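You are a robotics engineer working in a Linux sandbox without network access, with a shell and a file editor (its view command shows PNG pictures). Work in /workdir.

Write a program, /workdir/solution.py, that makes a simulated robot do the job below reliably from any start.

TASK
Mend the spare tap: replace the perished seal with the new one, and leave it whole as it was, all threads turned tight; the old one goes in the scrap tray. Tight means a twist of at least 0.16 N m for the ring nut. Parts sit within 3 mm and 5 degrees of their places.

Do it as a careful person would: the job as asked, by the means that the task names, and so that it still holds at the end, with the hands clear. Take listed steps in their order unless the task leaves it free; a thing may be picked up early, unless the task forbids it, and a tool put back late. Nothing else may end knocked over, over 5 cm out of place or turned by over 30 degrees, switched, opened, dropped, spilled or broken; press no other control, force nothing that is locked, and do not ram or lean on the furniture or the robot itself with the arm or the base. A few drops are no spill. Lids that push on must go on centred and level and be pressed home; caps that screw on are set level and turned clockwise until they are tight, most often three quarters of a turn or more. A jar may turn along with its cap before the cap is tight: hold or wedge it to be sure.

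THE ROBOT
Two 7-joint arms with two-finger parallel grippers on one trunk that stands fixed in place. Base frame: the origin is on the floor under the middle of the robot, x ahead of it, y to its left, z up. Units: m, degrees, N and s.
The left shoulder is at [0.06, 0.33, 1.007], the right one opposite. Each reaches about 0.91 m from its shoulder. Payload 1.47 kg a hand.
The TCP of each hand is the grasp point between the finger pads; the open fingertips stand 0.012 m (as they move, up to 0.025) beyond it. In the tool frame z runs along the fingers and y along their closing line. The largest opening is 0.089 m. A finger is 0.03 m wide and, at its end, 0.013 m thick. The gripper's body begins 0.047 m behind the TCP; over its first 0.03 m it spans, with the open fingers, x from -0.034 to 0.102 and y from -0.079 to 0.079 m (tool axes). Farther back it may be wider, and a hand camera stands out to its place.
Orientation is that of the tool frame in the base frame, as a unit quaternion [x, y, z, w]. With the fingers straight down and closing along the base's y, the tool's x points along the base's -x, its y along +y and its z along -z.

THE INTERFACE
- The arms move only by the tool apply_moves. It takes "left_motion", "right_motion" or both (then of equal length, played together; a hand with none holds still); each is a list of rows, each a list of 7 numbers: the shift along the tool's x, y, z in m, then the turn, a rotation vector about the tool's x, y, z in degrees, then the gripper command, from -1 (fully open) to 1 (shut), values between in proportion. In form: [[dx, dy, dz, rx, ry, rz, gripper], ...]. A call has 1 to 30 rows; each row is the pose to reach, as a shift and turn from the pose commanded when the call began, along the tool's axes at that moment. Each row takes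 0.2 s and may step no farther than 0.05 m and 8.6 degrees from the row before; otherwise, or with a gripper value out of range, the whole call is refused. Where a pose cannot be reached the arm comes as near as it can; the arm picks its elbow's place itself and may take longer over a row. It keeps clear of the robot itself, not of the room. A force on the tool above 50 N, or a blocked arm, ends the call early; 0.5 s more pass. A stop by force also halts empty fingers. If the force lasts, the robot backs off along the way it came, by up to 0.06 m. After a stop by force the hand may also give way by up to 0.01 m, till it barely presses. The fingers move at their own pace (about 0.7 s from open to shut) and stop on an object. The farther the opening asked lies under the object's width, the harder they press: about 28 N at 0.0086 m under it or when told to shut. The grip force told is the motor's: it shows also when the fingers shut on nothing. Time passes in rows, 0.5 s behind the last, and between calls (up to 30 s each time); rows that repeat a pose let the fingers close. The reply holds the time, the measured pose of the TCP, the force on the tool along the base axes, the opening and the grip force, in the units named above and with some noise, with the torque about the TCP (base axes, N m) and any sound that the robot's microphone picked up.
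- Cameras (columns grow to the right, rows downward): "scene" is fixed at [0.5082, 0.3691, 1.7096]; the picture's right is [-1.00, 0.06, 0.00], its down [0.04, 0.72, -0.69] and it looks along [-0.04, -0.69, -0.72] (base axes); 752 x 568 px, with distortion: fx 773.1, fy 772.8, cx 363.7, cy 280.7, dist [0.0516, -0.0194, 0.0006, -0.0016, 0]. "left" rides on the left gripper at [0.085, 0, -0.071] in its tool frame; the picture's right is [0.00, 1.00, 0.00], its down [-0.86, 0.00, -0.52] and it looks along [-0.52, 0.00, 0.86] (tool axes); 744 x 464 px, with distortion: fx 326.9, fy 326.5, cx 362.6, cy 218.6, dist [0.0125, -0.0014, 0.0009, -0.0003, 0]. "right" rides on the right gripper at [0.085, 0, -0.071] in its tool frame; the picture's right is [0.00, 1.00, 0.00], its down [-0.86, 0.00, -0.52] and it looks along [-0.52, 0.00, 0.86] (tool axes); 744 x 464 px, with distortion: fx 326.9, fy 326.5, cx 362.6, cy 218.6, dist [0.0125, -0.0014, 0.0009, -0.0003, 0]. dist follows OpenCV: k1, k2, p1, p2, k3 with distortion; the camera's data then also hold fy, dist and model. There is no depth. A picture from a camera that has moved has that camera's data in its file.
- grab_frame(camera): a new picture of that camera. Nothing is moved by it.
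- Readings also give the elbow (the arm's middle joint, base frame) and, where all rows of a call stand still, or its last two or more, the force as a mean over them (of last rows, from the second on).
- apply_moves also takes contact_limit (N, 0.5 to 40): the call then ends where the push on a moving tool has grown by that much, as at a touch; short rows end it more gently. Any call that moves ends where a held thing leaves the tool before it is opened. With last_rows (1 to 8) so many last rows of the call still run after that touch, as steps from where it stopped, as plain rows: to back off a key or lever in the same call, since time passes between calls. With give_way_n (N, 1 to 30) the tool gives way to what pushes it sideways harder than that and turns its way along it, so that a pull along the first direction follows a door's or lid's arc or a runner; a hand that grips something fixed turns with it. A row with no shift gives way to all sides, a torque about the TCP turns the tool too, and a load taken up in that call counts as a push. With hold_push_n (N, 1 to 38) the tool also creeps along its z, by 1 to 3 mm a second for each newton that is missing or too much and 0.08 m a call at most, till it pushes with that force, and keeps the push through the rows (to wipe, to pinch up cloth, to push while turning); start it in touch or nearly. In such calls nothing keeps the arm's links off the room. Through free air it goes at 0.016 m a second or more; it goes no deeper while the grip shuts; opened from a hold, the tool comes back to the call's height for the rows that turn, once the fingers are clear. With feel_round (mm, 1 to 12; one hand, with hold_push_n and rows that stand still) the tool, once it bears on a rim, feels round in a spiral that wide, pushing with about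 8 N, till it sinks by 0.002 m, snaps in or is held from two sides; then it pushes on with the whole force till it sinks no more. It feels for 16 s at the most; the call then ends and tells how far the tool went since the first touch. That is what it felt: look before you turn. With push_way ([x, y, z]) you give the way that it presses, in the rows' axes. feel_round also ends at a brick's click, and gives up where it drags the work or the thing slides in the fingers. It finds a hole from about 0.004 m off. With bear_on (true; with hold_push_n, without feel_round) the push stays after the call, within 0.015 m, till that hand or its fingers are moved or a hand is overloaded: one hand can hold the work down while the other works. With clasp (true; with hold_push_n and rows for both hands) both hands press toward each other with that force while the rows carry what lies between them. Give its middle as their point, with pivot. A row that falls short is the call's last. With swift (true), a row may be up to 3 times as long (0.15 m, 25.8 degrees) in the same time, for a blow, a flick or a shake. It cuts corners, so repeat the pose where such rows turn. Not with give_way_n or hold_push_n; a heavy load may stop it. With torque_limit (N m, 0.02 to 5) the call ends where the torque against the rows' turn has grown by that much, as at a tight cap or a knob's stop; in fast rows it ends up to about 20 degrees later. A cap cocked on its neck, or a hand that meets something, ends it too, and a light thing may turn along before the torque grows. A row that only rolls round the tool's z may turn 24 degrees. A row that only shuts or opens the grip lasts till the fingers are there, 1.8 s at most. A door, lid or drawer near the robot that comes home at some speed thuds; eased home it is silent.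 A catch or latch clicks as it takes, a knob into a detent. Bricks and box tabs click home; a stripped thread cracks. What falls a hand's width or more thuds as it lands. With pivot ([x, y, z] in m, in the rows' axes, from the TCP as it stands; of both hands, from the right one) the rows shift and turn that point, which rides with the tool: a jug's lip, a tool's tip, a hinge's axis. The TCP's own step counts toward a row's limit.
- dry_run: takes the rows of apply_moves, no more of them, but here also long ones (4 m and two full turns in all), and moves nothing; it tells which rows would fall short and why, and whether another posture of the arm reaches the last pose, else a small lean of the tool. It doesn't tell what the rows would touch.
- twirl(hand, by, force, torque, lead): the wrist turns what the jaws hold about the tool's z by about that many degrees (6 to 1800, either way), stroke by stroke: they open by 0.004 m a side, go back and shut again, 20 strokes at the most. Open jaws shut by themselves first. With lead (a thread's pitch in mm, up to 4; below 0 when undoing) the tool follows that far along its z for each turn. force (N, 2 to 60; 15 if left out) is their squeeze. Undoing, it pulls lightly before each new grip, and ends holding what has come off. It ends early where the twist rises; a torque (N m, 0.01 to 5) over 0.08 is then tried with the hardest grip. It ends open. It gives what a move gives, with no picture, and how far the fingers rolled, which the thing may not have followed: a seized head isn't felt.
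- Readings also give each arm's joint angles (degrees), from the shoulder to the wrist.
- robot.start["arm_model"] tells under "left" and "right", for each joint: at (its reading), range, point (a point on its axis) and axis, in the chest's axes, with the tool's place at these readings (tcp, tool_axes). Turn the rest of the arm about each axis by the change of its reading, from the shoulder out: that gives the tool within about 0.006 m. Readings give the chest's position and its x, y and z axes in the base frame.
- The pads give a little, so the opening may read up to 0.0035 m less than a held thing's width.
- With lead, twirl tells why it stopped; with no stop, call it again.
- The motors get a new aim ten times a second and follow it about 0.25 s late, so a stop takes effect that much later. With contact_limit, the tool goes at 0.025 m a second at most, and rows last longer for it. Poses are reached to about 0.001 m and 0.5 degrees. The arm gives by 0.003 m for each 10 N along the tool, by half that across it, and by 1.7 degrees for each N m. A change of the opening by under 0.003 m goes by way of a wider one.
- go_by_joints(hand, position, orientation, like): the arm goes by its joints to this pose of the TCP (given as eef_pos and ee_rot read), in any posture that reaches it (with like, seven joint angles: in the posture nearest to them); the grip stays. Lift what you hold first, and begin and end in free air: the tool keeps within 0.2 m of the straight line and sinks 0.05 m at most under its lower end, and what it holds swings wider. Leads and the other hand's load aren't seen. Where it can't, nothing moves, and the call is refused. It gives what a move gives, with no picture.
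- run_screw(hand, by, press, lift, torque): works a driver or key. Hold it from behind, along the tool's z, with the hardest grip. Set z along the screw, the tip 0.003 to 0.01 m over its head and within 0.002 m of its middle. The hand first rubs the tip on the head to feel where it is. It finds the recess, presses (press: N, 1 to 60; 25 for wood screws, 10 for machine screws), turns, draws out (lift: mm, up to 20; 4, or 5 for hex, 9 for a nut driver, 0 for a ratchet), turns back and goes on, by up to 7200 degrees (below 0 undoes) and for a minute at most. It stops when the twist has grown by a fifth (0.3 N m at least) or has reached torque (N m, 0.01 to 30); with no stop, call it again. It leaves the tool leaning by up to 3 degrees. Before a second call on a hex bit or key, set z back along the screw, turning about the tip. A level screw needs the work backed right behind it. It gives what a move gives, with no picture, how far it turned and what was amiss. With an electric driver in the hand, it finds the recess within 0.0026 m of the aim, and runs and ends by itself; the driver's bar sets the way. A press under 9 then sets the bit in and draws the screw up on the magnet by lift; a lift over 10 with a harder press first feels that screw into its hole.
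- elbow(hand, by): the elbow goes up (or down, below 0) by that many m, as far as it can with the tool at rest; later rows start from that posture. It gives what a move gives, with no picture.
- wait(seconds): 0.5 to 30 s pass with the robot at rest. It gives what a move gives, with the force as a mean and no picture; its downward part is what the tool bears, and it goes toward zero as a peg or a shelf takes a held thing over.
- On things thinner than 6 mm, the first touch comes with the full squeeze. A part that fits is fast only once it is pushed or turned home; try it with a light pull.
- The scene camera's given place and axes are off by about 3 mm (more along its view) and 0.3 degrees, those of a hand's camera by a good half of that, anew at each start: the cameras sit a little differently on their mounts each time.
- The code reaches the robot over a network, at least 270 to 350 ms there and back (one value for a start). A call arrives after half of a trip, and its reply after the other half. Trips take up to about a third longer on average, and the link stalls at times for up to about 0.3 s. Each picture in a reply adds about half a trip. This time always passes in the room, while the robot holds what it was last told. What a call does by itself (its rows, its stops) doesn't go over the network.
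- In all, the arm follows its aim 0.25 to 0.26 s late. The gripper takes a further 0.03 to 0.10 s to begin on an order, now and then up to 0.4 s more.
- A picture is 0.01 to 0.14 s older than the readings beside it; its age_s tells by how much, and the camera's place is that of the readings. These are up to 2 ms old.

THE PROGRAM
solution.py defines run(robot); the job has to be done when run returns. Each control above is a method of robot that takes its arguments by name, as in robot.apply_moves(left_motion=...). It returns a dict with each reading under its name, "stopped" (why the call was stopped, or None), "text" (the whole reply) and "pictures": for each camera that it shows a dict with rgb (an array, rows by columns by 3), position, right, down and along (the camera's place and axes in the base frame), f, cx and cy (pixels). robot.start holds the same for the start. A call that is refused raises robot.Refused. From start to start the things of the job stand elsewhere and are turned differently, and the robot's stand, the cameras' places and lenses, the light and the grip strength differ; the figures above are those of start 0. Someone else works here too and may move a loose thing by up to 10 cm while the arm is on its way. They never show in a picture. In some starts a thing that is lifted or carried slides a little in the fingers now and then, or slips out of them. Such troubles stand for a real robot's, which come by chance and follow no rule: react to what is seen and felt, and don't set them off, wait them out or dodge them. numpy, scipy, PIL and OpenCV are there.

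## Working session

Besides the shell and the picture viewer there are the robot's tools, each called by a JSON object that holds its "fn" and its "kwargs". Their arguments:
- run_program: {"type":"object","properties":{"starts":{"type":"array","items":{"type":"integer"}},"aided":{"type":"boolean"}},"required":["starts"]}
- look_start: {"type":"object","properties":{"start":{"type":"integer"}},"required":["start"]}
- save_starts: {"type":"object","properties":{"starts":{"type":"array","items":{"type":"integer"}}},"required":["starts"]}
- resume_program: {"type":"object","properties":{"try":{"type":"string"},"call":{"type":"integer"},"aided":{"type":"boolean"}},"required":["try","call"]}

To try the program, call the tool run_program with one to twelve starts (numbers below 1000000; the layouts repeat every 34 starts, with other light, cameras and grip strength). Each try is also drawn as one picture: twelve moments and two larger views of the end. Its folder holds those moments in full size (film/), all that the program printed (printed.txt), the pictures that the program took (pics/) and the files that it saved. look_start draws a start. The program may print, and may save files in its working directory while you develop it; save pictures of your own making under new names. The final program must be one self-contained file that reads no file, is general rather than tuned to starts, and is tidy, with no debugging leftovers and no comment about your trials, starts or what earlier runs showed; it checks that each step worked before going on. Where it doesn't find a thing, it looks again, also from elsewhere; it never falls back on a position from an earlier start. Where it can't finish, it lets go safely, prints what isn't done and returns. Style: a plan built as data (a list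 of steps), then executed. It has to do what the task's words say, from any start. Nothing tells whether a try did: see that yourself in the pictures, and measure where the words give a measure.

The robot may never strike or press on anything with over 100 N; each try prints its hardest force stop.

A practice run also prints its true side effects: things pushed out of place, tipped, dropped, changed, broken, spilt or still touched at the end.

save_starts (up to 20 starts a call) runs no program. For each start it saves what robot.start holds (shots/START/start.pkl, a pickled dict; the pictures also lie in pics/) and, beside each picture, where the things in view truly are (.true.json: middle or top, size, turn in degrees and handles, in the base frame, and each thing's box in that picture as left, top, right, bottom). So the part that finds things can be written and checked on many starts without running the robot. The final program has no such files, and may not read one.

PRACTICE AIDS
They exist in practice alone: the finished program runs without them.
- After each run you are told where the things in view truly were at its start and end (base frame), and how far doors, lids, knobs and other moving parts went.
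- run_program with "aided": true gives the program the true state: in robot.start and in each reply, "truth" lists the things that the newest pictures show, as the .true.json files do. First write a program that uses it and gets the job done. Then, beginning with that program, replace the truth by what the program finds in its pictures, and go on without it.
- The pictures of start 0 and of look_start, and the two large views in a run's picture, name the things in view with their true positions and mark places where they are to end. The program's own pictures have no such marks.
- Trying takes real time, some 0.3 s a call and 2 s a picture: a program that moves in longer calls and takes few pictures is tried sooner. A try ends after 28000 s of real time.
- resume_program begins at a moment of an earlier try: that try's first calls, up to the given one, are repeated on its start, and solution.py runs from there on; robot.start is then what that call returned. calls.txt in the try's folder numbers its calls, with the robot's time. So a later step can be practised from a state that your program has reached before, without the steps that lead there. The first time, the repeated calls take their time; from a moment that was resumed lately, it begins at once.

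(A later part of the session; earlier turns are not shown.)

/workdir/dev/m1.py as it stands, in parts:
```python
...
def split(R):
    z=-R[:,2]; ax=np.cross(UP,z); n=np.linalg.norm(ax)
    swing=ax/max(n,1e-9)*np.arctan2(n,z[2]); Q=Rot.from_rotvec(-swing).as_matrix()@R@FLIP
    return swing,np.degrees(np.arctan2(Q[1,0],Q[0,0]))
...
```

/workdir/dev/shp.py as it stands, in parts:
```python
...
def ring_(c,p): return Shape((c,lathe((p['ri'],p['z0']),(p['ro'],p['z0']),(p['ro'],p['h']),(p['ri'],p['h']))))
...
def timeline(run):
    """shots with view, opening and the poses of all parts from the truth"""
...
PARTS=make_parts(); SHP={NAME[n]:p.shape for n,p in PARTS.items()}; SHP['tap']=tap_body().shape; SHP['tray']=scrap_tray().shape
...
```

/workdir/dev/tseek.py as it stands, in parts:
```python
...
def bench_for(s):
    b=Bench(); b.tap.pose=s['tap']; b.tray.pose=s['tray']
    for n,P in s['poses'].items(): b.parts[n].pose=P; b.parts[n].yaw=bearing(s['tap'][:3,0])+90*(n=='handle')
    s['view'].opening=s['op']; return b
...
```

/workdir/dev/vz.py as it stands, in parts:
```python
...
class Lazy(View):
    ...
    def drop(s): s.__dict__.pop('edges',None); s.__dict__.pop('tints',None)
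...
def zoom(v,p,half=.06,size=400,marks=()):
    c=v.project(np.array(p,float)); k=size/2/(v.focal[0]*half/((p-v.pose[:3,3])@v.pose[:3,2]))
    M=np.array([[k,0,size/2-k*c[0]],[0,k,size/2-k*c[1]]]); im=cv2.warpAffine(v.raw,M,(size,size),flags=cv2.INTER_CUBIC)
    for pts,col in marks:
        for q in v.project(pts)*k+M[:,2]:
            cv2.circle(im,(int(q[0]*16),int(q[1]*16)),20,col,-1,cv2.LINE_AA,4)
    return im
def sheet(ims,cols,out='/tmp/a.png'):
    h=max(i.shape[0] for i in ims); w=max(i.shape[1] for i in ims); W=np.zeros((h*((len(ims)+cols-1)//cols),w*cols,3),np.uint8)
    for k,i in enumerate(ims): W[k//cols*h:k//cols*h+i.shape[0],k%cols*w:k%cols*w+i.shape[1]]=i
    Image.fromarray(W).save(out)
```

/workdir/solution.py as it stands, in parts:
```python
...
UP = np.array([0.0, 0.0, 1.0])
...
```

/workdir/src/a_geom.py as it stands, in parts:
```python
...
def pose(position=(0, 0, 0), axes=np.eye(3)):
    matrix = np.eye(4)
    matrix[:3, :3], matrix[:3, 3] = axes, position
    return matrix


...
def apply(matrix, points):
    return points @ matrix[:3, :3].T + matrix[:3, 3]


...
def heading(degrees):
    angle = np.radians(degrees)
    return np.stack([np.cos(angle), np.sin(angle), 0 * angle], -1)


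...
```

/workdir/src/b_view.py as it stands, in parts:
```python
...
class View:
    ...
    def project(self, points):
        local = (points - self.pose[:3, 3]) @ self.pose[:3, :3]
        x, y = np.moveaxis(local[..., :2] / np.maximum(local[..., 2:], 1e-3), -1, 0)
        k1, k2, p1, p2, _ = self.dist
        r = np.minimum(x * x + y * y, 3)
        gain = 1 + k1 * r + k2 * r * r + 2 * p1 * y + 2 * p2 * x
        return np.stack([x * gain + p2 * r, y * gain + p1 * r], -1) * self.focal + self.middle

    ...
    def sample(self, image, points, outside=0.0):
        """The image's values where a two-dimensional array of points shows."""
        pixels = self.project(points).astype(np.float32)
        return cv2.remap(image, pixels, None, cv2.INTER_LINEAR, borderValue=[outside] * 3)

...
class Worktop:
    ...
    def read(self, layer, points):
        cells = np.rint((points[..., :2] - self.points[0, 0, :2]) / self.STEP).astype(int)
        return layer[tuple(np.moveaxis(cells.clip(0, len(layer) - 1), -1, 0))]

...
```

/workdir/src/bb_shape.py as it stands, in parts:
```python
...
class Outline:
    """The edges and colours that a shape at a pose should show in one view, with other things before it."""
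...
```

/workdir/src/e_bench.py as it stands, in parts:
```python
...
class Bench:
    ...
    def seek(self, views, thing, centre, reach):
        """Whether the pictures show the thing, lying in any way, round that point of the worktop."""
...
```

```bash
cd /workdir; cat src/f_job.py; cat dev/hooks.py
```

```text
# ---------------------------------------------------------------- the job

class Job:
    """What is known of the bench, and the steps of the repair."""

    def __init__(self, robot):
        self.robot = robot
        self.parts = make_parts()
        self.arm = self.worktop = self.tap = self.tray = None
        self.held = self.hold = None        # the part in the fingers and its pose in the tool frame

    # ------------------------------------------------------------ room to move

    def seat(self, part):
        return upright(self.tap[:3, 3] + UP * part.seat, part.yaw)

    def on_post(self, part):
        offset = part.pose[:3, 3] - self.tap[:3, 3]
        return np.hypot(*offset[:2]) < 0.02 and offset[2] > 0.05

    def columns(self, but=None):
        parts = [part for part in self.parts.values() if part not in (but, self.held) and part.pose is not None]
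        return np.concatenate([placed(TAP_BULK, self.tap), placed(TRAY_BULK, self.tray),
                               *(placed(part.bulk, part.pose) for part in parts)])

    def gaps(self, points, but=None):
        """How far each point is beside and above each column."""
        columns = self.columns(but)
        beside = np.linalg.norm(points[:, None, :2] - columns[:, :2], axis=-1) - columns[:, 2]
        return beside, points[:, None, 2] - columns[:, 3]

    def clearance(self, hand, opening, but):
        points = apply(hand, hand_points(opening))
        forearm = self.arm.wrist(hand) + heading(self.arm.azimuth(hand[:3, 3]) - 90 * self.arm.hand_sign) * 0.11
        unknown = self.worktop.read(self.worktop.headroom, np.r_[points, [forearm]]).min() - 0.01
        return min(np.maximum(*self.gaps(points, but)).min(), unknown)

    def over(self, hand):
        """The pose straight over this one from which the hand and its load can travel."""
        points = hand_points(self.held.width if self.held else 0.07)
        if self.held:
            points = np.r_[points, apply(self.hold, underside(self.held))]
        points = apply(hand, points)
        beside, above = self.gaps(points)
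        floor = self.tap[2, 3] + 0.078 - points[:, 2].min()
        return raised(hand, max(floor, (0.009 - above[beside < 0.05]).max(initial=0)))

    def usable(self, hand):
        return self.arm.reaches(hand) and self.arm.reaches(self.over(hand))

    def travel(self, target):
        """Goes to a pose no higher than the things on the way make it necessary."""
        path = [self.arm.aim, *self.arm.between(self.arm.aim, target, 0.03)]
        level = np.array([each[2, 3] for each in path])
        needed = np.array([self.over(raised(each, self.tap[2, 3] - each[2, 3]))[2, 3] for each in path])
        needed[[0, -1]] = np.maximum(needed, level)[[0, -1]]
        heights = np.minimum(np.maximum.accumulate(needed), np.maximum.accumulate(needed[::-1])[::-1])
        way = [self.arm.drawn_in(raised(each, by)) for each, by in zip(path, heights - level)]
        if heights[0] > level[0] + 0.002:
            self.arm.move(way[0])
        self.arm.tuck(target, raised(target, -0.07))
        self.arm.move(*way[1:], target, pace=0.02 if self.held else 0.04)

    def best(self, options, opening, but):
        """Of (cost, hand poses, value), the value whose poses leave the most room for the least cost."""
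        best, value = -np.inf, None
        for cost, hands, each in sorted(options, key=lambda option: option[0]):
            if 0.015 - cost <= best:
                break
            if all(map(self.usable, hands)):
                score = min(0.015, *(self.clearance(hand, opening, but) for hand in hands)) - cost
                if score > best:
                    best, value = score, each
        return value, best

    def strain(self, hand):
        """A small cost that keeps the arm away from its limits."""
        return 0.002 * (self.arm.twist(hand) / 180) ** 2 + 0.1 * max(self.arm.stretch(hand) - 0.53, 0)

    def choose_grip(self, part):
        options = []
        for cost, grip in grips(part):
            hands = [part.pose @ grip] + ([] if part.round else [self.seat(part) @ grip])
            options.append((cost + 0.2 * self.strain(hands[0]), hands, hands[0]))
        hand, _ = self.best(options, part.width + 0.018, part)
        if hand is None:
            raise Setback(f"the {part.name} is out of reach")
        return hand

    def choose_spot(self, part):
        """A tool pose that stands the held part on bare worktop, well apart from everything else."""
        spots = grid(self.tap[:3, 3], 0.36, 0.015).reshape(-1, 3)
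        columns = np.r_[self.columns(), placed(self.parts["spout"].bulk, self.seat(self.parts["spout"]))]

        def space(points):
            beside = np.linalg.norm(points[:, None, :2] - columns[:, :2], axis=-1) - columns[:, 2]
            return np.minimum(beside.min(1), self.worktop.read(self.worktop.footing, points))

        spots = spots[space(spots) > 0.05]
        far = np.linalg.norm((spots - self.arm.shoulder)[:, :2], axis=1) - 0.58
        costs = (0.05 * np.linalg.norm(spots - self.tap[:3, 3], axis=1) + 0.1 * np.maximum(far, 0)
                 + 0.1 * np.maximum(0.15 - self.worktop.read(self.worktop.footing, spots), 0))
        options = []
        for index in np.argsort(costs + 0.15 * np.maximum(0.09 - space(spots), 0))[:400]:
            for yaw in range(0, 360, 30):
                stand = upright(spots[index], yaw) @ part.rest
                hand = stand @ np.linalg.inv(self.hold)
                if self.arm.reaches(hand):
                    room = space(apply(stand, np.array(part.bulk)[:, [0, 1, 3]])).min()
                    cost = costs[index] + 0.15 * max(0.09 - room, 0) + 0.5 * self.strain(hand)
                    if room > 0.045 and self.arm.stretch(raised(hand, 0.15)) < 0.635:
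                        options.append((cost, [hand], hand))
        hand, _ = self.best(options, part.width + 0.018, part)
        if hand is None:
            raise Setback(f"there is no room for the {part.name}")
        return hand

    # ------------------------------------------------------------ handling

    def close_on(self, part):
        self.arm.set_opening(0)
        if not -0.005 < self.arm.opening - part.width < 0.003:
            raise Setback(f"the fingers missed the {part.name}")

    def grip(self, part):
        hand = self.approach(part)
        self.arm.move(raised(hand, min(0.045, self.arm.aim[2, 3] - hand[2, 3])), rest=0)
        if self.arm.feel(hand, 4) and self.arm.aim[2, 3] > hand[2, 3] + 0.003:
            raise Setback(f"something is in the way of the {part.name}")
        self.close_on(part)
        self.held, self.hold = part, np.linalg.inv(self.arm.aim) @ part.pose

    def check_hold(self):
        part = self.held
        part.pose = self.arm.aim @ self.hold
        if self.arm.opening < part.width - 0.008:
            raise Setback(f"the {part.name} slipped out of the fingers")

    def lift(self):
        if self.on_post(self.held):
            if self.arm.feel(self.over(self.arm.aim), 30):
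                raise Setback(f"the {self.held.name} does not come off")
        else:
            self.arm.move(self.over(self.arm.aim), pace=0.015)
        self.check_hold()

    def release(self):
        part, self.held = self.held, None
        part.pose = self.arm.aim @ self.hold
        self.arm.set_opening(part.width + 0.014)
        self.arm.move(self.over(self.arm.aim), pace=0.02)

    def set_down(self, hand):
        stand = hand @ self.hold
        self.travel(self.over(hand))
        self.measure_hold()
        hand = stand @ np.linalg.inv(self.hold)
        self.arm.move(raised(hand, 0.012), pace=0.02, rest=0)
        self.arm.feel(raised(hand, -0.008), 2.5)
        self.check_hold()
        self.release()

    def rewind(self, nut, end):
        """Lets go of the nut, rolls the wrist to one end of its range and grips again."""
        self.arm.set_opening(nut.width + 0.012)
        self.arm.roll(end * self.arm.ROLL_LIMIT - self.arm.wrist_roll)
        nut.pose[:2, 3] = self.tap[:2, 3]
        self.arm.move(tool(nut.pose[:3, 3] + UP * (nut.bite + fingertip(nut.width)), swing_and_yaw(self.arm.aim)[1]))
        self.close_on(nut)
        self.hold = np.linalg.inv(self.arm.aim) @ nut.pose

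    def held_fast(self, pull):
        """Whether the gripped part resists a light pull."""
        return self.arm.feel(raised(self.arm.aim, 0.008), pull)

    def unscrew(self, nut):
        for stroke in range(12):
            if not self.held_fast(6):
                return
            self.rewind(nut, 1)
            if stroke == 0:
                self.arm.roll(-20, pace=2)
            degrees = -self.arm.ROLL_LIMIT - self.arm.wrist_roll
            self.arm.roll(degrees, degrees / 360 * THREAD_PITCH)
            nut.pose = raised(nut.pose, -degrees / 360 * THREAD_PITCH)
        raise Setback("the ring nut does not come free")

    # ------------------------------------------------------------ steps

    def take_off(self, part):
        if not self.on_post(part) or part.pose[2, 3] > self.seat(part)[2, 3] + 0.012:
            self.locate(part)
            if not self.on_post(part):
                return
        self.grip(part)
        if part.name == "ring nut":
            self.unscrew(part)
        self.lift()
        self.measure_hold()
        self.set_down(self.choose_spot(part))
        self.locate(part)

    def scrap(self, part):
        self.grip(part)
        self.lift()
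        self.measure_hold()
        options = []
        for yaw, dip in product(range(0, 360, 15), (0, 10, 20)):
            hand = upright(self.tray[:3, 3] + UP * TRAY_FLOOR, yaw) @ np.linalg.inv(self.hold)
            hand = pose(self.tray[:3, 3] + UP * 0.024 * np.sin(np.radians(dip)), turn(-hand[:3, 1] * dip)) \
                @ pose(-self.tray[:3, 3]) @ hand
            options.append((dip * 1e-4 + self.strain(hand), [hand], hand))
        self.set_down(self.best(options, part.width + 0.014, part)[0])
        self.locate(part)

    def put_on(self, part):
        self.grip(part)
        self.lift()
        self.measure_hold()
        depth = max(part.seat, POST_TOP - 0.03) if part.round else part.seat
        options = []
        for yaw in range(0, 360, 15) if part.round else [0]:
            place = raised(self.seat(part), depth - part.seat) @ upright(0, yaw)
            hand = place @ np.linalg.inv(self.hold)
            options.append((self.strain(hand), [hand], place))
        place, _ = self.best(options, part.width + 0.014, part)
        self.travel(self.over(place @ np.linalg.inv(self.hold)))
        self.measure_hold()
        hand = place @ np.linalg.inv(self.hold)
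        self.arm.move(raised(hand, self.arm.aim[2, 3] - hand[2, 3]))
        self.arm.feel(raised(hand, -0.004 * (depth == part.seat)), 4)
        note("short by", self.arm.aim[2, 3] - hand[2, 3])
        if part.name in ("shroud", "handle"):
            self.arm.feel(raised(hand, -0.006), 12)
            note("short by", self.arm.aim[2, 3] - hand[2, 3])
            self.arm.move(raised(self.arm.aim, 0.0005))
            note("fast", self.held_fast(1.5))
        self.release()
        if part.name == "new seal":
            part.pose = self.seat(part)
        self.locate(part)

    def tighten(self, nut):
        self.grip(nut)
        turned = 0
        for stroke in range(14):
            self.rewind(nut, -1)
            degrees = self.arm.ROLL_LIMIT - self.arm.wrist_roll
            pace = 23 if turned < 1500 else 6
            stopped = False
            for piece in range(1 if pace > 20 else 2):
                stopped = stopped or self.arm.roll(degrees / (1 if pace > 20 else 2), pace=pace, hold_push_n=3, torque_limit=0.1)
            turned += degrees
            nut.pose = self.arm.aim @ self.hold
            note("nut z", nut.pose[2, 3])
            if stopped:
                break
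        for _ in range(30):
            self.arm.roll(1)
            if abs(self.arm.reading("torque")[2]) > 0.3:
                break
        self.release()
        self.locate(nut)

    def survey(self):
        start = self.robot.start
        stand = find_stand([View(picture) for picture in start["pictures"].values()])
        arms = sorted((Arm(self.robot, side) for side in ("left", "right")),
                      key=lambda arm: np.linalg.norm(arm.shoulder - stand))
        self.arm, idle = arms
        rests = [idle.shoulder + heading(idle.azimuth(idle.aim[:3, 3]) - idle.hand_sign * by) * 0.28
                 for by in range(0, 120, 5)]
        rest = next(each for each in rests if np.linalg.norm((each - stand)[:2]) > 0.47)
        rest[2] = idle.aim[2, 3]
        idle.move(tool(rest, idle.azimuth(rest) + idle.twist(idle.aim)), pace=0.04, rest=0)
        arm, views = self.arm, []
        azimuth = arm.azimuth(stand)
        arm.unfold(tool(arm.shoulder * [1, 1, 0] + heading(azimuth) * 0.40 + UP * (stand[2] + 0.33), azimuth, 12))
        for ahead, left, height, twist, lean in [(-0.05, -0.19, 0.28, 0, 28), (-0.05, 0, 0.28, 0, 28), (-0.03, 0.14, 0.28, 0, 28),
                                                 (-0.03, 0, 0.24, -90, 0), (-0.03, 0, 0.24, 90, 0), (-0.03, 0, 0.24, 160, 0)]:
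            position = stand + heading(azimuth) * ahead + heading(azimuth + 90) * left + UP * height
            target = arm.drawn_in(tool(position, arm.azimuth(position) + twist, lean))
            arm.tuck(target)
            arm.move(target, pace=0.04, rest=3)
            views.append(arm.look())
        arm.mount, level = calibrate(views, stand)
        self.take_stock(views, np.r_[stand[:2], level])
        self.worktop = Worktop(views, self.tap[:3, 3])
        self.worktop.complete(self.columns(), arm.shoulder)

    def stand_back(self):
        azimuth = self.arm.azimuth(self.tap[:3, 3])
        self.travel(tool(self.arm.shoulder * [1, 1, 0] + heading(azimuth) * 0.33 + UP * (self.tap[2, 3] + 0.32), azimuth))

    def recover(self):
        if self.held and self.arm.opening > self.held.width - 0.008:
            raise SystemExit
        if self.held:
            self.held.pose, self.held = self.arm.aim @ self.hold, None
        self.arm.set_opening(0.07)
        self.arm.move(self.over(self.arm.aim))


PLAN = [
    (Job.survey,),
    (Job.take_off, "handle"),
    (Job.take_off, "shroud"),
    (Job.take_off, "ring nut"),
    (Job.take_off, "slip ring"),
    (Job.take_off, "spout"),
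    (Job.scrap, "old seal"),
    (Job.put_on, "new seal"),
    (Job.put_on, "spout"),
    (Job.put_on, "slip ring"),
    (Job.put_on, "ring nut"),
    (Job.tighten, "ring nut"),
    (Job.put_on, "shroud"),
    (Job.put_on, "handle"),
    (Job.stand_back,),
]


def run(robot):
    job = Job(robot)
    for step, *names in PLAN:
        for _ in range(3):
            try:
                note("STEP", step.__name__, names)
                step(job, *(job.parts[name] for name in names))
                break
            except Setback as setback:
                print(step.__name__, names, setback)
                job.recover()
        else:
            return

# ---- dev hooks
import pickle, time
np.set_printoptions(precision=4, suppress=True, linewidth=220)
TRUE = {'handle': 'tap handle', 'shroud': 'tap shroud', 'ring nut': 'ring nut', 'slip ring': 'slip ring', 'spout': 'swivel spout', 'old seal': 'perished seal', 'new seal': 'new seal'}
THINGS, LABEL, SHOTS, CALLS = {}, ['survey', None, None], [], [0]
def note(*a):
    with open('log.txt', 'a') as f: print(*a, file=f)
class Proxy:
    def __init__(s, robot): s._r = robot; s.start = robot.start; s.Refused = robot.Refused
    def __getattr__(s, name):
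        def call(**kw):
            r = getattr(s._r, name)(**kw); CALLS[0] += 1
            if name == 'grab_frame':
                THINGS.clear(); THINGS.update({t['name']: t for t in r.get('truth', [])})
                SHOTS.append(dict(call=CALLS[0], camera=kw['camera'], label=list(LABEL), truth=dict(THINGS), mount=JOB[0].arm.mount if JOB[0].arm else None, nominal=JOB[0].arm.camera if JOB[0].arm else None, tap=JOB[0].tap))
                pickle.dump(SHOTS, open('shots.pkl', 'wb')); note(CALLS[0], 'pic', kw['camera'], LABEL[:2])
            elif name != 'dry_run':
                h = kw.get('hand') or ('left' if 'left_motion' in kw else 'right'); rows = kw.get(h + '_motion', [])
                M = pose(r[h + '_eef_pos'], Rotation.from_quat(r[h + '_ee_rot']).as_matrix()); sw, yaw = swing_and_yaw(M)
                extra = [l[:150] for l in r['text'].split('\n') if not l.startswith(('left_', 'right_', 'chest', 'clock', 'left joints', 'right joints', 'stops so far'))]
                note(CALLS[0], f"[{r['clock']:.0f}]", len(rows), ''.join(k[0] for k in kw if not k.endswith('motion')), M[:3, 3], f'y{yaw:.0f} l{np.linalg.norm(sw):.0f}', 'F', r.get(h + '_mean force', r[h + '_force']), 'T', r[h + '_torque'][2], 'op', r[h + '_opening'], 'q', np.round(r[h + '_joint angles']).astype(int)[[1, 2, 6]], 'e', round(r[h + '_elbow'][1], 2), *extra)
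            return r
        return call
JOB = [None]
_init = Job.__init__
def _dev_init(self, robot): _init(self, robot); JOB[0] = self
Job.__init__ = _dev_init
_run = run
def run(robot):
    try: _run(Proxy(robot))
    except SystemExit: print('exit')
    except Exception as e:
        import traceback; note(traceback.format_exc()); print('CRASH', repr(e)[:150])
```

```bash
cd /workdir; cat dev/tseek.py dev/shp.py dev/vz.py dev/data.py dev/stubs.py; ls runs
```

```text
exec(open('/workdir/dev/shp.py').read())
import time
def note(*a): LAST[:]=a
LAST=[]
def bench_for(s):
    b=Bench(); b.tap.pose=s['tap']; b.tray.pose=s['tray']
    for n,P in s['poses'].items(): b.parts[n].pose=P; b.parts[n].yaw=bearing(s['tap'][:3,0])+90*(n=='handle')
    s['view'].opening=s['op']; return b
if __name__=='__main__':
  for r in sys.argv[2:]:
    S=timeline(r)
    for s in S: s['view'].opening=s['op']
    if sys.argv[1]=='stock':
        t=time.time(); V=[view_of(s,S[6]['mount']) for s in S[:6]]
        for v,s in zip(V,S): v.hand=s['view'].hand; v.opening=.089
        b=Bench(); b.take_stock(V,S[0]['tap'][:3,3]+[.006,-.005,0])
        print(r,(b.axis-S[0]['tap'][:3,3])*1e3,b.parts['spout'].yaw,b.parts['handle'].yaw,b.tray.pose[:3,3],bearing(b.tray.pose[:3,0]),S[5]['tray'][:2,3],bearing(S[5]['tray'][:3,0]),(b.parts['new seal'].pose-S[5]['poses']['new seal'])[:3,3]*1e3,round(time.time()-t))
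    if sys.argv[1]=='confirm':
        for i,s in enumerate(S):
            k,n,P=s['label']
            if k!='locate': continue
            b=bench_for(s); p=b.parts[n]; T=p.pose.copy(); t=time.time()
            if s['kind'][n]=='table': p.pose=pose([.003,-.002,0])@T
            ok=b.confirm([s['view']],p); line=f"{i} {n} {s['kind'][n]} {ok} {((LAST[2]-T[:3,3])*1e3).round(1)} {LAST[3]} {LAST[5]} {time.time()-t:.0f}s"
            if s['kind'][n]=='table':   # absent from the post, or from a bare spot
                p.pose=pose(s['view'].hand[:3,1]*[.05,.05,0])@T; b.confirm([s['view']],p); line+=f' | absent {LAST[5]}'
            print(line,flush=True); s['view'].drop()
    if sys.argv[1]=='seek':
        for i,s in enumerate(S):
            v=s['view']
            if s['label'][0]!='locate' or i%2: continue
            c=v.pose[:3,3]+(v.pose[:3,2]-.2*v.pose[:3,1])*((.9-v.pose[2,3])/(v.pose[:3,2]-.2*v.pose[:3,1])[2]); out=[]
            for n in PARTS:
                b=bench_for(s); p=b.parts[n]; T=p.pose.copy(); t=time.time()
                there=s['kind'][n] in('table','tipped') and abs(p.middle-c)[:2].max()<.13 and v.shows(p.middle)
                if not there and (i%6 or s['kind'][n]=='table' and v.shows(p.middle)): continue
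                ok=b.seek([v],p,c,.13); e=np.linalg.norm(LAST[2]-T[:3,3])*1e3
                out.append(f"{'+' if there else '-'}{n}:{LAST[5]}"+(f' e{e:.0f} t{LAST[3]}' if there or ok else '')+(' !!' if ok!=there else ''))
            print(i,*out,flush=True); v.drop()
exec(open('/workdir/dev/vz.py').read())
P0=dict(
 seal=dict(ri=18,ro=24,h=8,z0=0), slip=dict(ri=18,ro=24,h=8,z0=0), old=dict(ri=18,ro=24,h=8,z0=0), nut=dict(ri=17.5,ro=23,h=14,z0=0),
 shroud=dict(ro=28,h1=25,r2=21,h=31,rh=8),
 handle=dict(ro=19,r1=18,h1=18,r2=15.5,h2=22,h3=25.3,x0=12,x1=89,w=8,th=5,z1=22.5,rise=7.7,dx=0,dy=4,dr=2.4,dz=25.7),
 spout=dict(ri=18,ro=24.5,h=42,r=10.5,z0=20,x1=61,z1=23.5,x2=141,z2=55.5,zn=15,rn=11.5),
 tap=dict(r0=56,h0=4,r1=53,h1=10,r2=45,h2=22,r3=33,h3=26,h4=40,r5=24,rp=17,rc=14,hp=133,hc=143,hs=167,s=5),
 tray=dict(a=60,b=45,c=8,h=22,w=3,fl=4))
def ring_(c,p): return Shape((c,lathe((p['ri'],p['z0']),(p['ro'],p['z0']),(p['ro'],p['h']),(p['ri'],p['h']))))
def build(n,p):
    g=type('P',(),p)
    if n in('seal','slip','old','nut'): return ring_(dict(seal='blue',slip='white',old='brown',nut='brass')[n],p)
    if n=='shroud': return Shape((['white','chrome','chrome','chrome','white','white','white'],lathe((25.5,0),(g.ro,0),(g.ro,g.h1),(g.r2,g.h),(g.rh,g.h),(g.rh,28),(25.5,22))))
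    if n=='handle':
        lever=apply(pose([g.x0/1000,0,0],turn([0,-g.rise,0])),block((0,-g.w,g.z1-g.th),(g.x1-g.x0,g.w,g.z1)))
        dot=lathe((0,g.dz-1),(g.dr,g.dz-1),(g.dr,g.dz),(0,g.dz),sides=12)
        return Shape(('chrome',lathe((0,0),(g.ro,0),(g.r1,g.h1),(g.r2,g.h2),(9,g.h3-1),(0,g.h3))),('chrome',lever),('blue',dot+[g.dx/1e3,g.dy/1e3,0]),('red',dot+[g.dx/1e3,-g.dy/1e3,0]))
    if n=='spout':
        return Shape(('chrome',lathe((g.ri,0),(g.ro,0),(g.ro,g.h),(g.ri,g.h))),('chrome',pipe(g.r,(22,0,g.z0),(g.x1+2,0,g.z1))),('chrome',pipe(g.r,(g.x1-2,0,g.z1-.8),(g.x2,0,g.z2),True)),('chrome',pipe(g.rn,(g.x2,0,g.zn),(g.x2,0,g.z2-8))))
    if n=='tap':
        return Shape(('red',lathe((0,0),(g.r1,g.h0),(g.r1,g.h1),(g.r2,g.h2),(g.r3,g.h3),(g.r3,g.h4),(0,g.h4))),('chrome',lathe((0,40),(g.r5,40),(g.r5,60),(0,60))),
          ('brass',lathe((0,60),(g.rp,60),(g.rp,g.hp),(0,g.hp))),('blue',lathe((0,g.hp),(g.rc,g.hp),(g.rc,g.hc),(0,g.hc))),('white',block((-g.s,-g.s,g.hc),(g.s,g.s,g.hs))))
    if n=='tray':
        def loop(inset,z):
            a=np.arange(0,91,30); return np.concatenate([heading(a+90*k)*max(g.c-inset,.1)+[sx*(g.a-g.c),sy*(g.b-g.c),z] for k,(sx,sy) in enumerate(((1,1),(-1,1),(-1,-1),(1,-1)))])
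        return Shape(('yellow',np.array([loop(0,0)*[.01,.01,1],loop(0,0),loop(0,g.h),loop(g.w,g.h),loop(g.w,g.fl),loop(g.w,g.fl)*[.01,.01,1]])/1000))
NAME={'new seal':'seal','slip ring':'slip','old seal':'old','ring nut':'nut','shroud':'shroud','handle':'handle','spout':'spout'}
def show(v,shape,where,others=(),half=.05,size=400):
    o=Outline(v,shape,where,list(others)); w=np.linalg.norm(o.wanted,axis=1)
    return zoom(v,apply(where,shape.middle),half,size,[(o.marks,(0,255,0))])
TRUE = {'handle': 'tap handle', 'shroud': 'tap shroud', 'ring nut': 'ring nut', 'slip ring': 'slip ring', 'spout': 'swivel spout', 'old seal': 'perished seal', 'new seal': 'new seal'}
@lru_cache
def fingers(op):
    g=op*500; t=fingertip(op)*1000
    bs=[((-15,g,-18),(15,g+13,t)),((-17,g,-50),(17,g+30,-18))]
    return Shape(*[('black',block(lo,hi)) for lo,hi in bs],*[('black',block((lo[0],-hi[1],lo[2]),(hi[0],-lo[1],hi[2]))) for lo,hi in bs])
def timeline(run):
    """shots with view, opening and the poses of all parts from the truth"""
    S=shots(run); m=S[6]['mount']; tap=S[6]['tap']; parts=make_parts(); ops={}; op=.089
    for l in open(f'/workdir/runs/{run}/log.txt'):
        w=l.split()
        if ' op ' in l: op=float(w[w.index('op')+1])
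        elif len(w)>1 and w[1]=='pic': ops[int(w[0])]=op
    sy=bearing(tap[:3,0]); t0=S[6]['truth']; y0={'spout':sy-t0['swivel spout']['yaw'],'handle':sy+90-t0['tap handle']['yaw']}
    now={n:upright(tap[:3,3]+UP*p.seat,sy+90*(n=='handle')) for n,p in parts.items() if n!='new seal'}; kind={n:'seat' for n in now}; tray=None
    for s in S:
        s['view']=Lazy(s,m,S[6]['nominal']); s['op']=ops[s['call']]; s['tap']=tap
        if 'scrap' in s['truth']: tray=upright(np.r_[s['truth']['scrap']['top'][:2],.9],s['truth']['scrap']['yaw'])
        for n,p in parts.items():
            t=s['truth'].get(TRUE[n])
            if s['label'][:2]==['held',n]: now[n]=s['label'][2]; kind[n]='held'; continue
            if kind.get(n)=='held' and not t: now[n]=s['label'][2]; kind[n]='unsure'
            if not t: continue
            c=np.array(t['centre']); off=np.array({'handle':[.034,0,.017],'spout':[.0635,0,.032]}.get(n,[0,0,p.bulk[0][3]/2]))
            P=upright(0,0 if p.round else t['yaw']+y0[n])@(p.rests[0] if c[2]<.95 else np.eye(4)); P[:3,3]=c-P[:3,:3]@off
            kind[n]='table' if c[2]<.95 else 'seat' if np.linalg.norm(P[:3,3]-tap[:3,3]-UP*p.seat)<.003 else 'post'
            if 15<t['tilt']<165: kind[n]='tipped'
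            if kind[n]=='seat': P[:3,3]=tap[:3,3]+UP*p.seat
            now[n]=P
        s['poses']=dict(now); s['kind']=dict(kind); s['tray']=tray
    return S
def others_of(s,SH,but):
    o=[(SH[NAME[n]],P) for n,P in s['poses'].items() if n!=but]+[(fingers(round(s['op'],3)),s['view'].hand)]
    if but!='tap': o.append((SH['tap'],s['tap']))
    return o

PARTS=make_parts(); SHP={NAME[n]:p.shape for n,p in PARTS.items()}; SHP['tap']=tap_body().shape; SHP['tray']=scrap_tray().shape
OFF={'handle':[.034,0,.0165],'spout':[.0635,0,.033]}
def centre_of(n,P): return apply(P,np.array(OFF.get(n,[0,0,PARTS[n].bulk[0][3]/2])))
import sys; sys.path.insert(0,'/workdir/dev')
from data import *
import glob as _g
exec(''.join(open(f).read() for f in sorted(_g.glob('/workdir/src/*.py'))))
np.set_printoptions(precision=4,suppress=True,linewidth=200)
def view_of(s, mount=None):
    v=View(pic(s['file']), s['mount'] if mount is None else mount); v.raw=pic(s['file'])['rgb']
    if s['nominal'] is not None: v.hand=v.given@np.linalg.inv(s['nominal'])
    return v
class Lazy(View):
    def __init__(s,shot,mount,nominal):
        c=json.load(open(shot['file'][:-4]+'.json')); s.file=shot['file']; s.mount=mount
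        s.given=pose(c['position'],np.transpose([c['right'],c['down'],c['along']])); s.pose=s.given@mount
        s.focal=np.array([c['f'],c['fy']]); s.middle=np.array([c['cx'],c['cy']]); s.dist=c['dist']; s.hand=s.given@np.linalg.inv(nominal)
        s.shade=np.broadcast_to(0,(464,744))
    @property
    def raw(s): return pic(s.file)['rgb']
    @property
    def rgb(s): return View(pic(s.file)).rgb
    def drop(s): s.__dict__.pop('edges',None); s.__dict__.pop('tints',None)
def plane(v,o,a,b,ar,br,res,g=0.01):
    A=np.arange(*ar,res); B=np.arange(br[1],br[0],-res)
    P=np.array(o)+A[None,:,None]*np.array(a)+B[:,None,None]*np.array(b)
    im=cv2.remap(v.raw,v.project(P).astype(np.float32),None,cv2.INTER_CUBIC)
    for t in np.arange(np.ceil(ar[0]/g)*g,ar[1]-res,g):
        x=int(round((t-ar[0])/res)); im[::5,x]=(0,255,0); cv2.putText(im,f'{t*1000:.0f}',(x+1,10),0,.35,(255,0,255))
    for t in np.arange(np.ceil(br[0]/g)*g+g,br[1],g):
        y=int(round((br[1]-t)/res)); im[y,::5]=(0,255,0); cv2.putText(im,f'{t*1000:.0f}',(0,y-1),0,.35,(255,0,255))
    return im
def zoom(v,p,half=.06,size=400,marks=()):
    c=v.project(np.array(p,float)); k=size/2/(v.focal[0]*half/((p-v.pose[:3,3])@v.pose[:3,2]))
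    M=np.array([[k,0,size/2-k*c[0]],[0,k,size/2-k*c[1]]]); im=cv2.warpAffine(v.raw,M,(size,size),flags=cv2.INTER_CUBIC)
    for pts,col in marks:
        for q in v.project(pts)*k+M[:,2]:
            cv2.circle(im,(int(q[0]*16),int(q[1]*16)),20,col,-1,cv2.LINE_AA,4)
    return im
def sheet(ims,cols,out='/tmp/a.png'):
    h=max(i.shape[0] for i in ims); w=max(i.shape[1] for i in ims); W=np.zeros((h*((len(ims)+cols-1)//cols),w*cols,3),np.uint8)
    for k,i in enumerate(ims): W[k//cols*h:k//cols*h+i.shape[0],k%cols*w:k%cols*w+i.shape[1]]=i
    Image.fromarray(W).save(out)
import pickle, glob, json, numpy as np, os
from PIL import Image
def pic(png):
    c=json.load(open(png[:-4]+'.json')); c['rgb']=np.array(Image.open(png).convert('RGB')); return c
def shots(run):
    run=f'/workdir/runs/{run}'; S=pickle.load(open(run+'/shots.pkl','rb'))
    fs=[f for f in sorted(glob.glob(run+'/pics/*.png')) if not os.path.basename(f).startswith('000')]
    assert len(fs)==len(S),(len(fs),len(S))
    for s,f in zip(S,fs): s['file']=f
    return S
if __name__=='__main__':
    import sys
    S=shots(sys.argv[1]); print(' '.join(S[int(i)]['file'] for i in sys.argv[2:]))

# ---- truth stand-ins
def truth_pose(job, part, things):
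    t = things.get(TRUE[part.name])
    if t is None: return None
    c = np.array(t['centre']); off = {'handle': [.034,0,.017], 'spout': [.0635,0,.032]}.get(part.name, [0,0,part.bulk[0][3]/2])
    if part.pose is not None and np.linalg.norm(apply(part.pose, np.array(off)) - c) < (.0025 if part.round else .006): return part.pose
    yaw = 0 if part.round else t['yaw'] + YAW0.get(part.name, 0)
    P = upright(0, yaw) @ (part.rest if c[2] < .95 else np.eye(4))
    P[:3, 3] = c - P[:3, :3] @ off
    if 15 < t['tilt'] < (165 if part.name in ('new seal', 'old seal', 'ring nut', 'slip ring') else 999):
        print('TIPPED', part.name, c, t['tilt']); LABEL[0] = 'tipped'
        for yaw in 0, 90, -90:
            p = np.r_[c[:2], 1.13]; job.arm.move(raised(job.arm.aim, 1.13 - job.arm.aim[2, 3]), job.arm.drawn_in(tool(p, job.arm.azimuth(p) + yaw))); job.arm.look()
        raise SystemExit
    print('moved', part.name, CALLS[0], c, t['tilt'])
    note('  RELOCATED', part.name, P[:3, 3], 'from', None if part.pose is None else part.pose[:3, 3], t['tilt'])
    return P
YAW0 = {}
def take_stock(self, views, centre):
    t = {x['name']: x for x in self.robot.start['truth']}; t.update(THINGS)
    T = np.r_[t['perished seal']['centre'][:2], .9]; note('level', centre, 'mount', six_of(self.arm.mount))
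    for n in 'spout', 'handle':
        self.parts[n].yaw = round(bearing(np.array(t[TRUE[n]]['centre']) - T) / 45) * 45; YAW0[n] = self.parts[n].yaw - t[TRUE[n]]['yaw']
    self.tap = upright(T, self.parts['spout'].yaw)
    self.tray = upright(np.r_[t['scrap']['top'][:2], .9], t['scrap'].get('yaw', 0)); note(t['scrap'], t['scrap tray'])
    for p in self.parts.values():
        p.pose = self.seat(p) if p.name != 'new seal' else upright(np.r_[t['new seal']['centre'][:2], .9])
def locate(self, part):
    LABEL[:] = ['locate', part.name, part.pose]
    self.arm.look(); P = truth_pose(self, part, THINGS)
    if P is None and part.name != 'old seal':
        self.robot.grab_frame(camera='scene'); P = truth_pose(self, part, THINGS)
    if P is not None: part.pose = P
def approach(self, part):
    for _ in range(3):
        hand = self.choose_grip(part); was = part.pose
        self.arm.command = 1 - 2 * (part.width + .018) / WIDEST
        self.travel(self.over(hand)); self.locate(part)
        if part.pose is was: return hand
    return hand
def measure_hold(self):
    self.check_hold(); LABEL[:] = ['held', self.held.name, self.held.pose]
    v = self.arm.look(); t = THINGS.get(TRUE[self.held.name])
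    if t:
        off = {'handle': [.034,0,.017], 'spout': [.0635,0,.032]}.get(self.held.name, [0,0,self.held.bulk[0][3]/2])
        d = apply(np.linalg.inv(v.hand), np.array(t['centre'])) - apply(self.hold, np.array(off))
        note('  in hand off', d * 1000, 'tilt', t['tilt'], round(tilt_of(v.hand @ self.hold)))
        if np.linalg.norm(d) > (.0016 if self.held.round else .004): self.hold = pose(d) @ self.hold; print('slid', self.held.name, CALLS[0], (d * 1000).round(1), t['tilt'])
Job.take_stock, Job.locate, Job.approach, Job.measure_hold = take_stock, locate, approach, measure_hold
002_start1
004_start34
005_start34
006_start34
007_start34
008_start34
009_start34
010_start34
011_start34
012_start41
012_start46
012_start58
012_start59
013_start35
014_start35
014_start44
014_start58
015_start35
015_start44
015_start67
016_start35
016_start44
016_start67
```

View /workdir/start0/pics/000_scene.png

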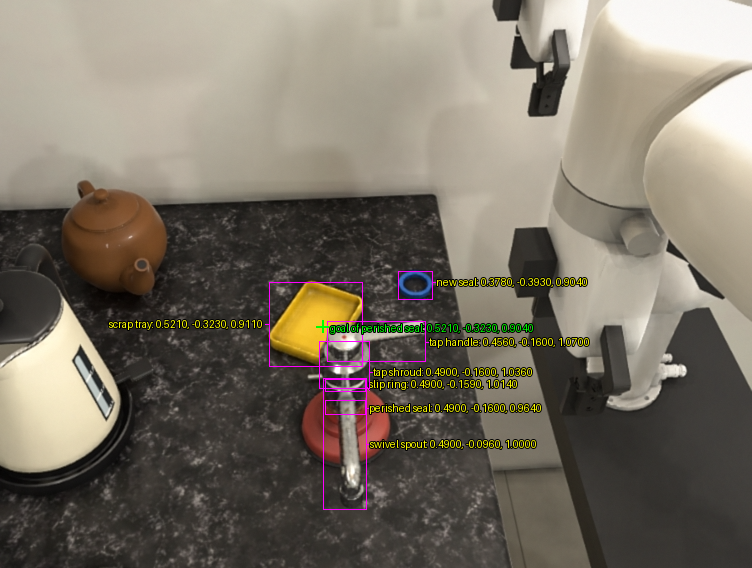

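```bash
cd /workdir; export OMP_NUM_THREADS=1 OPENBLAS_NUM_THREADS=1; (timeout 550 python3 dev/tseek.py seek 016_start44 > /tmp/s44.txt 2>&1 &) ; timeout 550 python3 dev/tseek.py seek 016_start35 > /tmp/s35.txt 2>&1; cat /tmp/s35.txt /tmp/s44.txt
```

```text
6 -handle:[0.13 0.68 0.66 0.41] -shroud:[0.54 1.   0.66 0.94] e112 t90 !! -ring nut:[0.48 1.   0.9  0.88] e169 t90 !! -slip ring:[0.63 0.98 0.13 0.21] -spout:[0.37 0.93 0.77 0.74] e79 t7 !! -old seal:[0.28 0.   0.53 0.24] -new seal:[0.28 0.   0.52 0.23]
10 +new seal:[0.22 0.   0.6  0.21] e123 t0 !!
14 +new seal:[0.73 0.99 0.44 0.79] e2 t0
18 +ring nut:[0.41 1.   0.92 0.81] e227 t90 -slip ring:[0.79 0.   0.96 0.79] e170 t0 !! -spout:[0.38 0.89 0.58 0.68] e53 t90 !! -old seal:[0.79 0.   0.96 0.79] e143 t0 !! +new seal:[0.79 1.   0.96 1.19] e0 t0
22 +ring nut:[0.54 0.16 1.   0.6 ] e5 t0
26 +ring nut:[0.67 0.37 1.   0.81] e1 t0
30 -handle:[0.52 0.63 1.   0.77] e295 t175 !! -shroud:[0.27 0.97 1.   0.66] e396 t180 !! -ring nut:[0.39 1.   0.75 0.79] e203 t63 !! -slip ring:[0.85 0.   1.   0.85] e260 t0 !! -spout:[0.36 0.67 0.71 0.63] e289 t172 !! +old seal:[0.85 0.   1.   0.85] e179 t0 +new seal:[0.85 1.   1.   1.25] e1 t0
34 +shroud:[0.39 0.   1.   0.39] e109 t90 !! +spout:[0.5  0.79 1.   0.82] e1 t7
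38 +slip ring:[0.82 0.96 1.   1.21] e1 t0
42 +handle:[0.69 0.99 0.86 1.09] e1 t0 -shroud:[0.29 0.81 1.   0.61] e315 t90 !! +ring nut:[0.69 0.22 1.   0.78] e1 t0 -slip ring:[0.58 0.03 0.52 0.49] -spout:[0.33 0.1  0.78 0.37] -new seal:[0.59 0.   0.47 0.44]
46
48 -handle:[0.17 0.94 0.61 0.53] +shroud:[0.62 0.87 1.   0.97] e2 t0 -ring nut:[0.55 1.   0.49 0.75] e188 t90 !! -slip ring:[0.19 0.94 0.92 0.56] -spout:[0.16 0.68 0.88 0.43] -new seal:[0.28 0.   0.47 0.21]
52 +handle:[0.7  0.98 1.   1.1 ] e1 t0 +old seal:[0.62 0.62 0.49 0.69] e5 t0
6 -handle:[0.17 0.4  0.35 0.19] -shroud:[0.15 0.77 0.27 0.19] -ring nut:[0.62 0.   0.99 0.62] e181 t0 !! -slip ring:[0.76 0.   1.   0.76] e177 t0 !! -spout:[0.32 0.96 0.93 0.71] e90 t7 !! -old seal:[0.76 0.   1.   0.76] e152 t0 !!
10 +handle:[0.34 0.99 0.36 0.42] e178 t90 !!
14 +handle:[0.28 0.99 0.34 0.37] e178 t90 !! +shroud:[0.15 0.93 0.88 0.53] e115 t90 !!
18 +handle:[0.35 0.   0.14 0.08] e117 t175 !! +shroud:[0.23 0.75 0.68 0.53] e163 t90 !! +ring nut:[0.71 0.   0.91 0.71] e204 t86 -slip ring:[0.65 0.03 0.59 0.62] e152 t0 !! -spout:[0.39 1.   0.53 0.67] e32 t172 !! -old seal:[0.65 0.2  0.59 0.69] e120 t0 !!
22 +ring nut:[0.73 0.31 1.   0.86] e0 t0 +new seal:[0.74 0.98 1.   1.14] e1 t0
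26
30 +ring nut:[0.64 0.37 1.   0.78] e1 t0 -slip ring:[0.85 0.   0.99 0.85] e491 t0 !! -spout:[0.2  0.66 0.87 0.47] +new seal:[0.85 1.   1.   1.25] e1 t0
34 +spout:[0.59 0.82 1.   0.91] e2 t7
38 +slip ring:[0.83 0.6  1.   1.07] e1 t0
42 +shroud:[0.63 0.93 1.   1.  ] e2 t0 +ring nut:[0.66 0.41 1.   0.83] e0 t0 -slip ring:[0.67 0.   0.43 0.46] -spout:[0.26 0.68 0.64 0.53] -new seal:[0.67 0.   0.43 0.46]
46 +handle:[0.34 0.86 0.36 0.39] e130 t90 !! +shroud:[0.24 1.   0.47 0.49] e114 t90 !!
48 +handle:[0.72 0.99 0.88 1.11] e1 t0 +shroud:[0.5  0.99 1.   0.9 ] e1 t0 -ring nut:[0.83 0.   0.85 0.83] e197 t90 !! -slip ring:[0.13 0.99 1.   0.53] -spout:[0.19 0.84 0.89 0.52] -old seal:[0.59 1.   0.11 0.17] -new seal:[0.15 0.   1.   0.15]
```

```bash
cd /workdir; export OMP_NUM_THREADS=1 OPENBLAS_NUM_THREADS=1; cat > dev/tfp.py <<'EOF'
exec(open('/workdir/dev/tseek.py').read().split("if __name__")[0])
ims=[]
for r,cases in (('016_start35',[(6,'shroud'),(10,'new seal'),(18,'ring nut'),(30,'handle'),(34,'shroud'),(48,'ring nut')]),('016_start44',[(10,'handle'),(18,'shroud'),(46,'shroud')])):
    S=timeline(r)
    for i,n in cases:
        s=S[i]; v=s['view']; b=bench_for(s); p=b.parts[n]; T=p.pose.copy()
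        c=v.pose[:3,3]+(v.pose[:3,2]-.2*v.pose[:3,1])*((.9-v.pose[2,3])/(v.pose[:3,2]-.2*v.pose[:3,1])[2])
        b.CONVINCING=0; b.seek([v],p,c,.13); im=v.raw.copy()
        for q in v.project(Outline(v,p.shape,p.pose).marks): cv2.circle(im,(int(q[0]),int(q[1])),1,(0,255,0),-1)
        q=v.project(apply(T,p.shape.middle)); cv2.circle(im,(int(q[0]),int(q[1])),6,(255,0,255),2)
        cv2.putText(im,f'{i} {n}',(5,25),0,.8,(255,0,255),2); ims.append(cv2.resize(im,None,fx=.7,fy=.7,interpolation=cv2.INTER_AREA)); v.drop()
sheet(ims,3)
EOF
python3 dev/tfp.py
```

```text
(no output)
```

View /tmp/a.png

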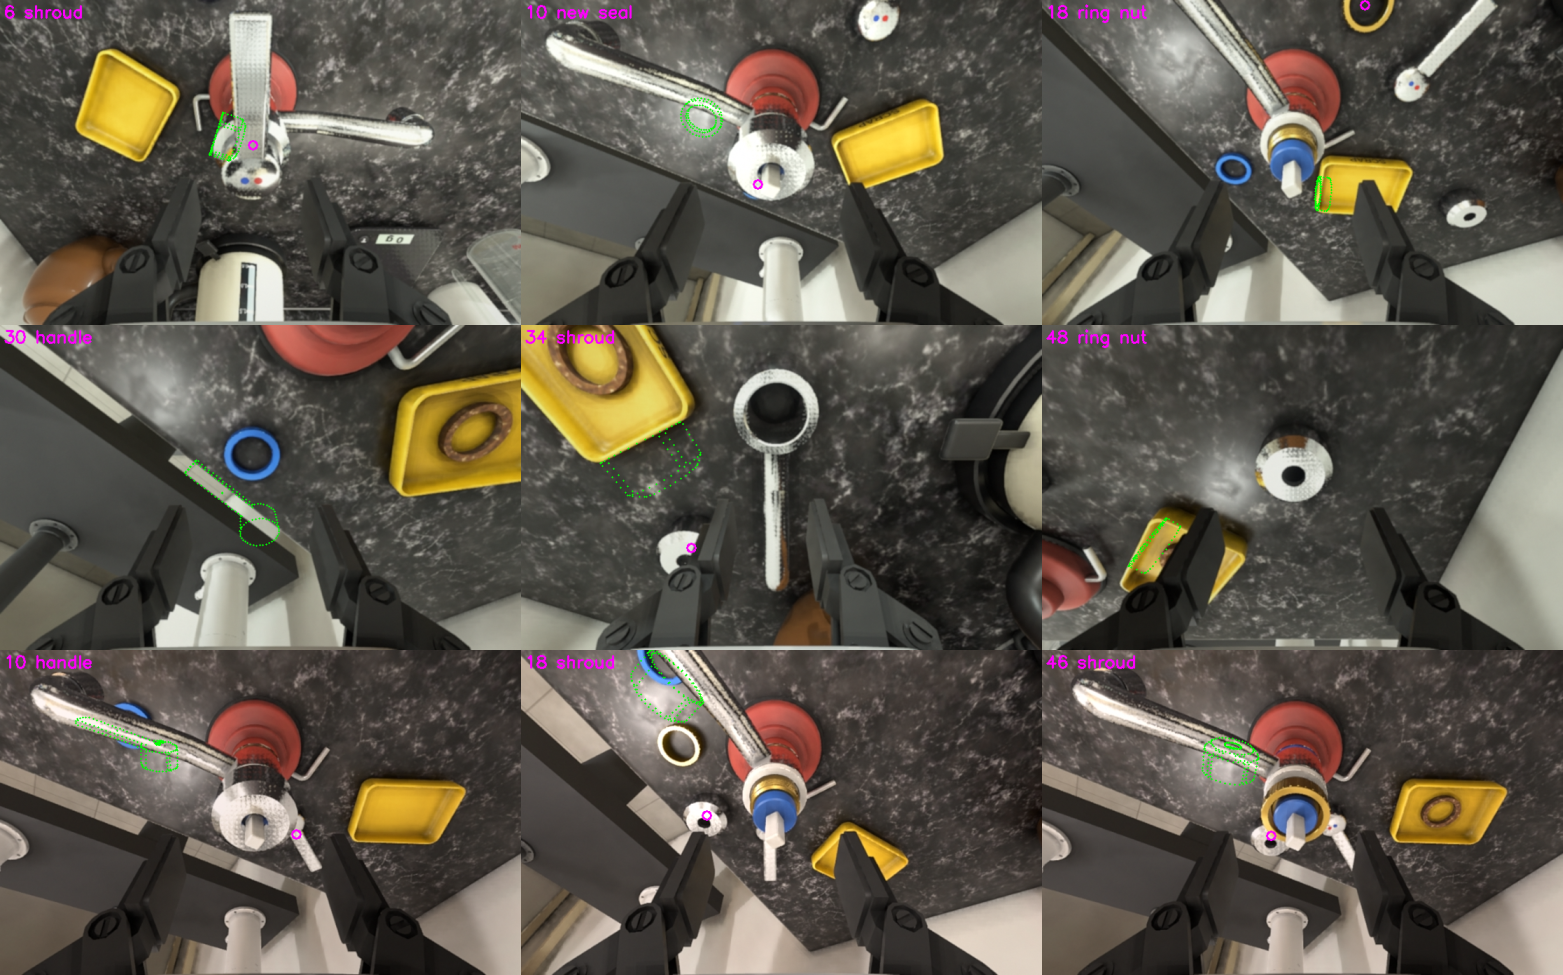

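```bash
cd /workdir; export OMP_NUM_THREADS=1 OPENBLAS_NUM_THREADS=1; cat > dev/tcol.py <<'EOF'
exec(open('/workdir/dev/tseek.py').read().split("if __name__")[0])
ims=[]
for r in ('016_start35','016_start44','016_start67','014_start44'):
    S=timeline(r)
    for i,s in enumerate(S):
        k,n,P=s['label']
        if n not in ('ring nut','old seal') or k not in('locate','held'): continue
        v=s['view']; p=PARTS[n]; T=s['poses'][n]; ring_=apply(T,heading(np.arange(0,360,10.))*.0208+UP*p.bulk[0][3])
        rgb=v.sample(v.rgb,ring_[None])[0]; print(r[-2:],i,n,s['kind'][n],np.percentile(rgb,[25,75],axis=0).round().astype(int).tolist())
        ims.append(zoom(v,apply(T,p.shape.middle),.04,150))
sheet(ims,10)
EOF
python3 dev/tcol.py
```

```text
35 14 ring nut seat [[168, 145, 74], [210, 191, 156]]
35 15 ring nut held [[182, 153, 76], [220, 224, 172]]
35 16 ring nut held [[228, 204, 116], [236, 240, 188]]
35 17 ring nut table [[220, 223, 225], [222, 226, 235]]
35 26 old seal seat [[67, 84, 59], [115, 107, 164]]
35 27 old seal held [[69, 54, 42], [124, 94, 69]]
35 28 old seal held [[72, 52, 39], [110, 83, 63]]
35 29 old seal table [[113, 83, 61], [132, 99, 69]]
35 42 ring nut table [[230, 234, 227], [233, 238, 243]]
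35 43 ring nut held [[215, 209, 127], [245, 246, 208]]
35 44 ring nut held [[101, 83, 38], [156, 137, 86]]
35 45 ring nut post [[186, 160, 78], [214, 188, 112]]
35 46 ring nut post [[202, 173, 86], [224, 197, 121]]
35 47 ring nut seat [[132, 112, 59], [196, 165, 119]]
44 14 ring nut seat [[149, 131, 69], [175, 160, 125]]
44 15 ring nut held [[148, 127, 62], [232, 228, 139]]
44 16 ring nut held [[94, 78, 35], [167, 144, 75]]
44 17 ring nut table [[169, 144, 67], [185, 155, 74]]
44 26 old seal seat [[65, 77, 58], [111, 101, 162]]
44 27 old seal held [[59, 44, 35], [112, 84, 63]]
44 28 old seal held [[58, 43, 32], [109, 82, 60]]
44 29 old seal table [[108, 80, 57], [122, 92, 66]]
44 42 ring nut table [[184, 157, 76], [208, 177, 87]]
44 43 ring nut held [[144, 122, 58], [223, 200, 109]]
44 44 ring nut held [[115, 96, 48], [193, 166, 84]]
44 45 ring nut post [[220, 192, 99], [234, 257, 215]]
44 46 ring nut post [[186, 159, 79], [205, 182, 98]]
44 47 ring nut seat [[193, 175, 214], [227, 237, 250]]
67 14 ring nut seat [[132, 112, 63], [199, 176, 128]]
67 15 ring nut held [[160, 133, 65], [253, 229, 131]]
67 16 ring nut held [[132, 109, 53], [240, 206, 110]]
67 17 ring nut table [[223, 192, 99], [252, 242, 185]]
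67 26 old seal seat [[53, 69, 50], [107, 99, 143]]
67 27 old seal held [[64, 49, 37], [104, 79, 60]]
67 28 old seal held [[54, 41, 29], [98, 75, 47]]
67 29 old seal table [[99, 72, 51], [117, 86, 62]]
```

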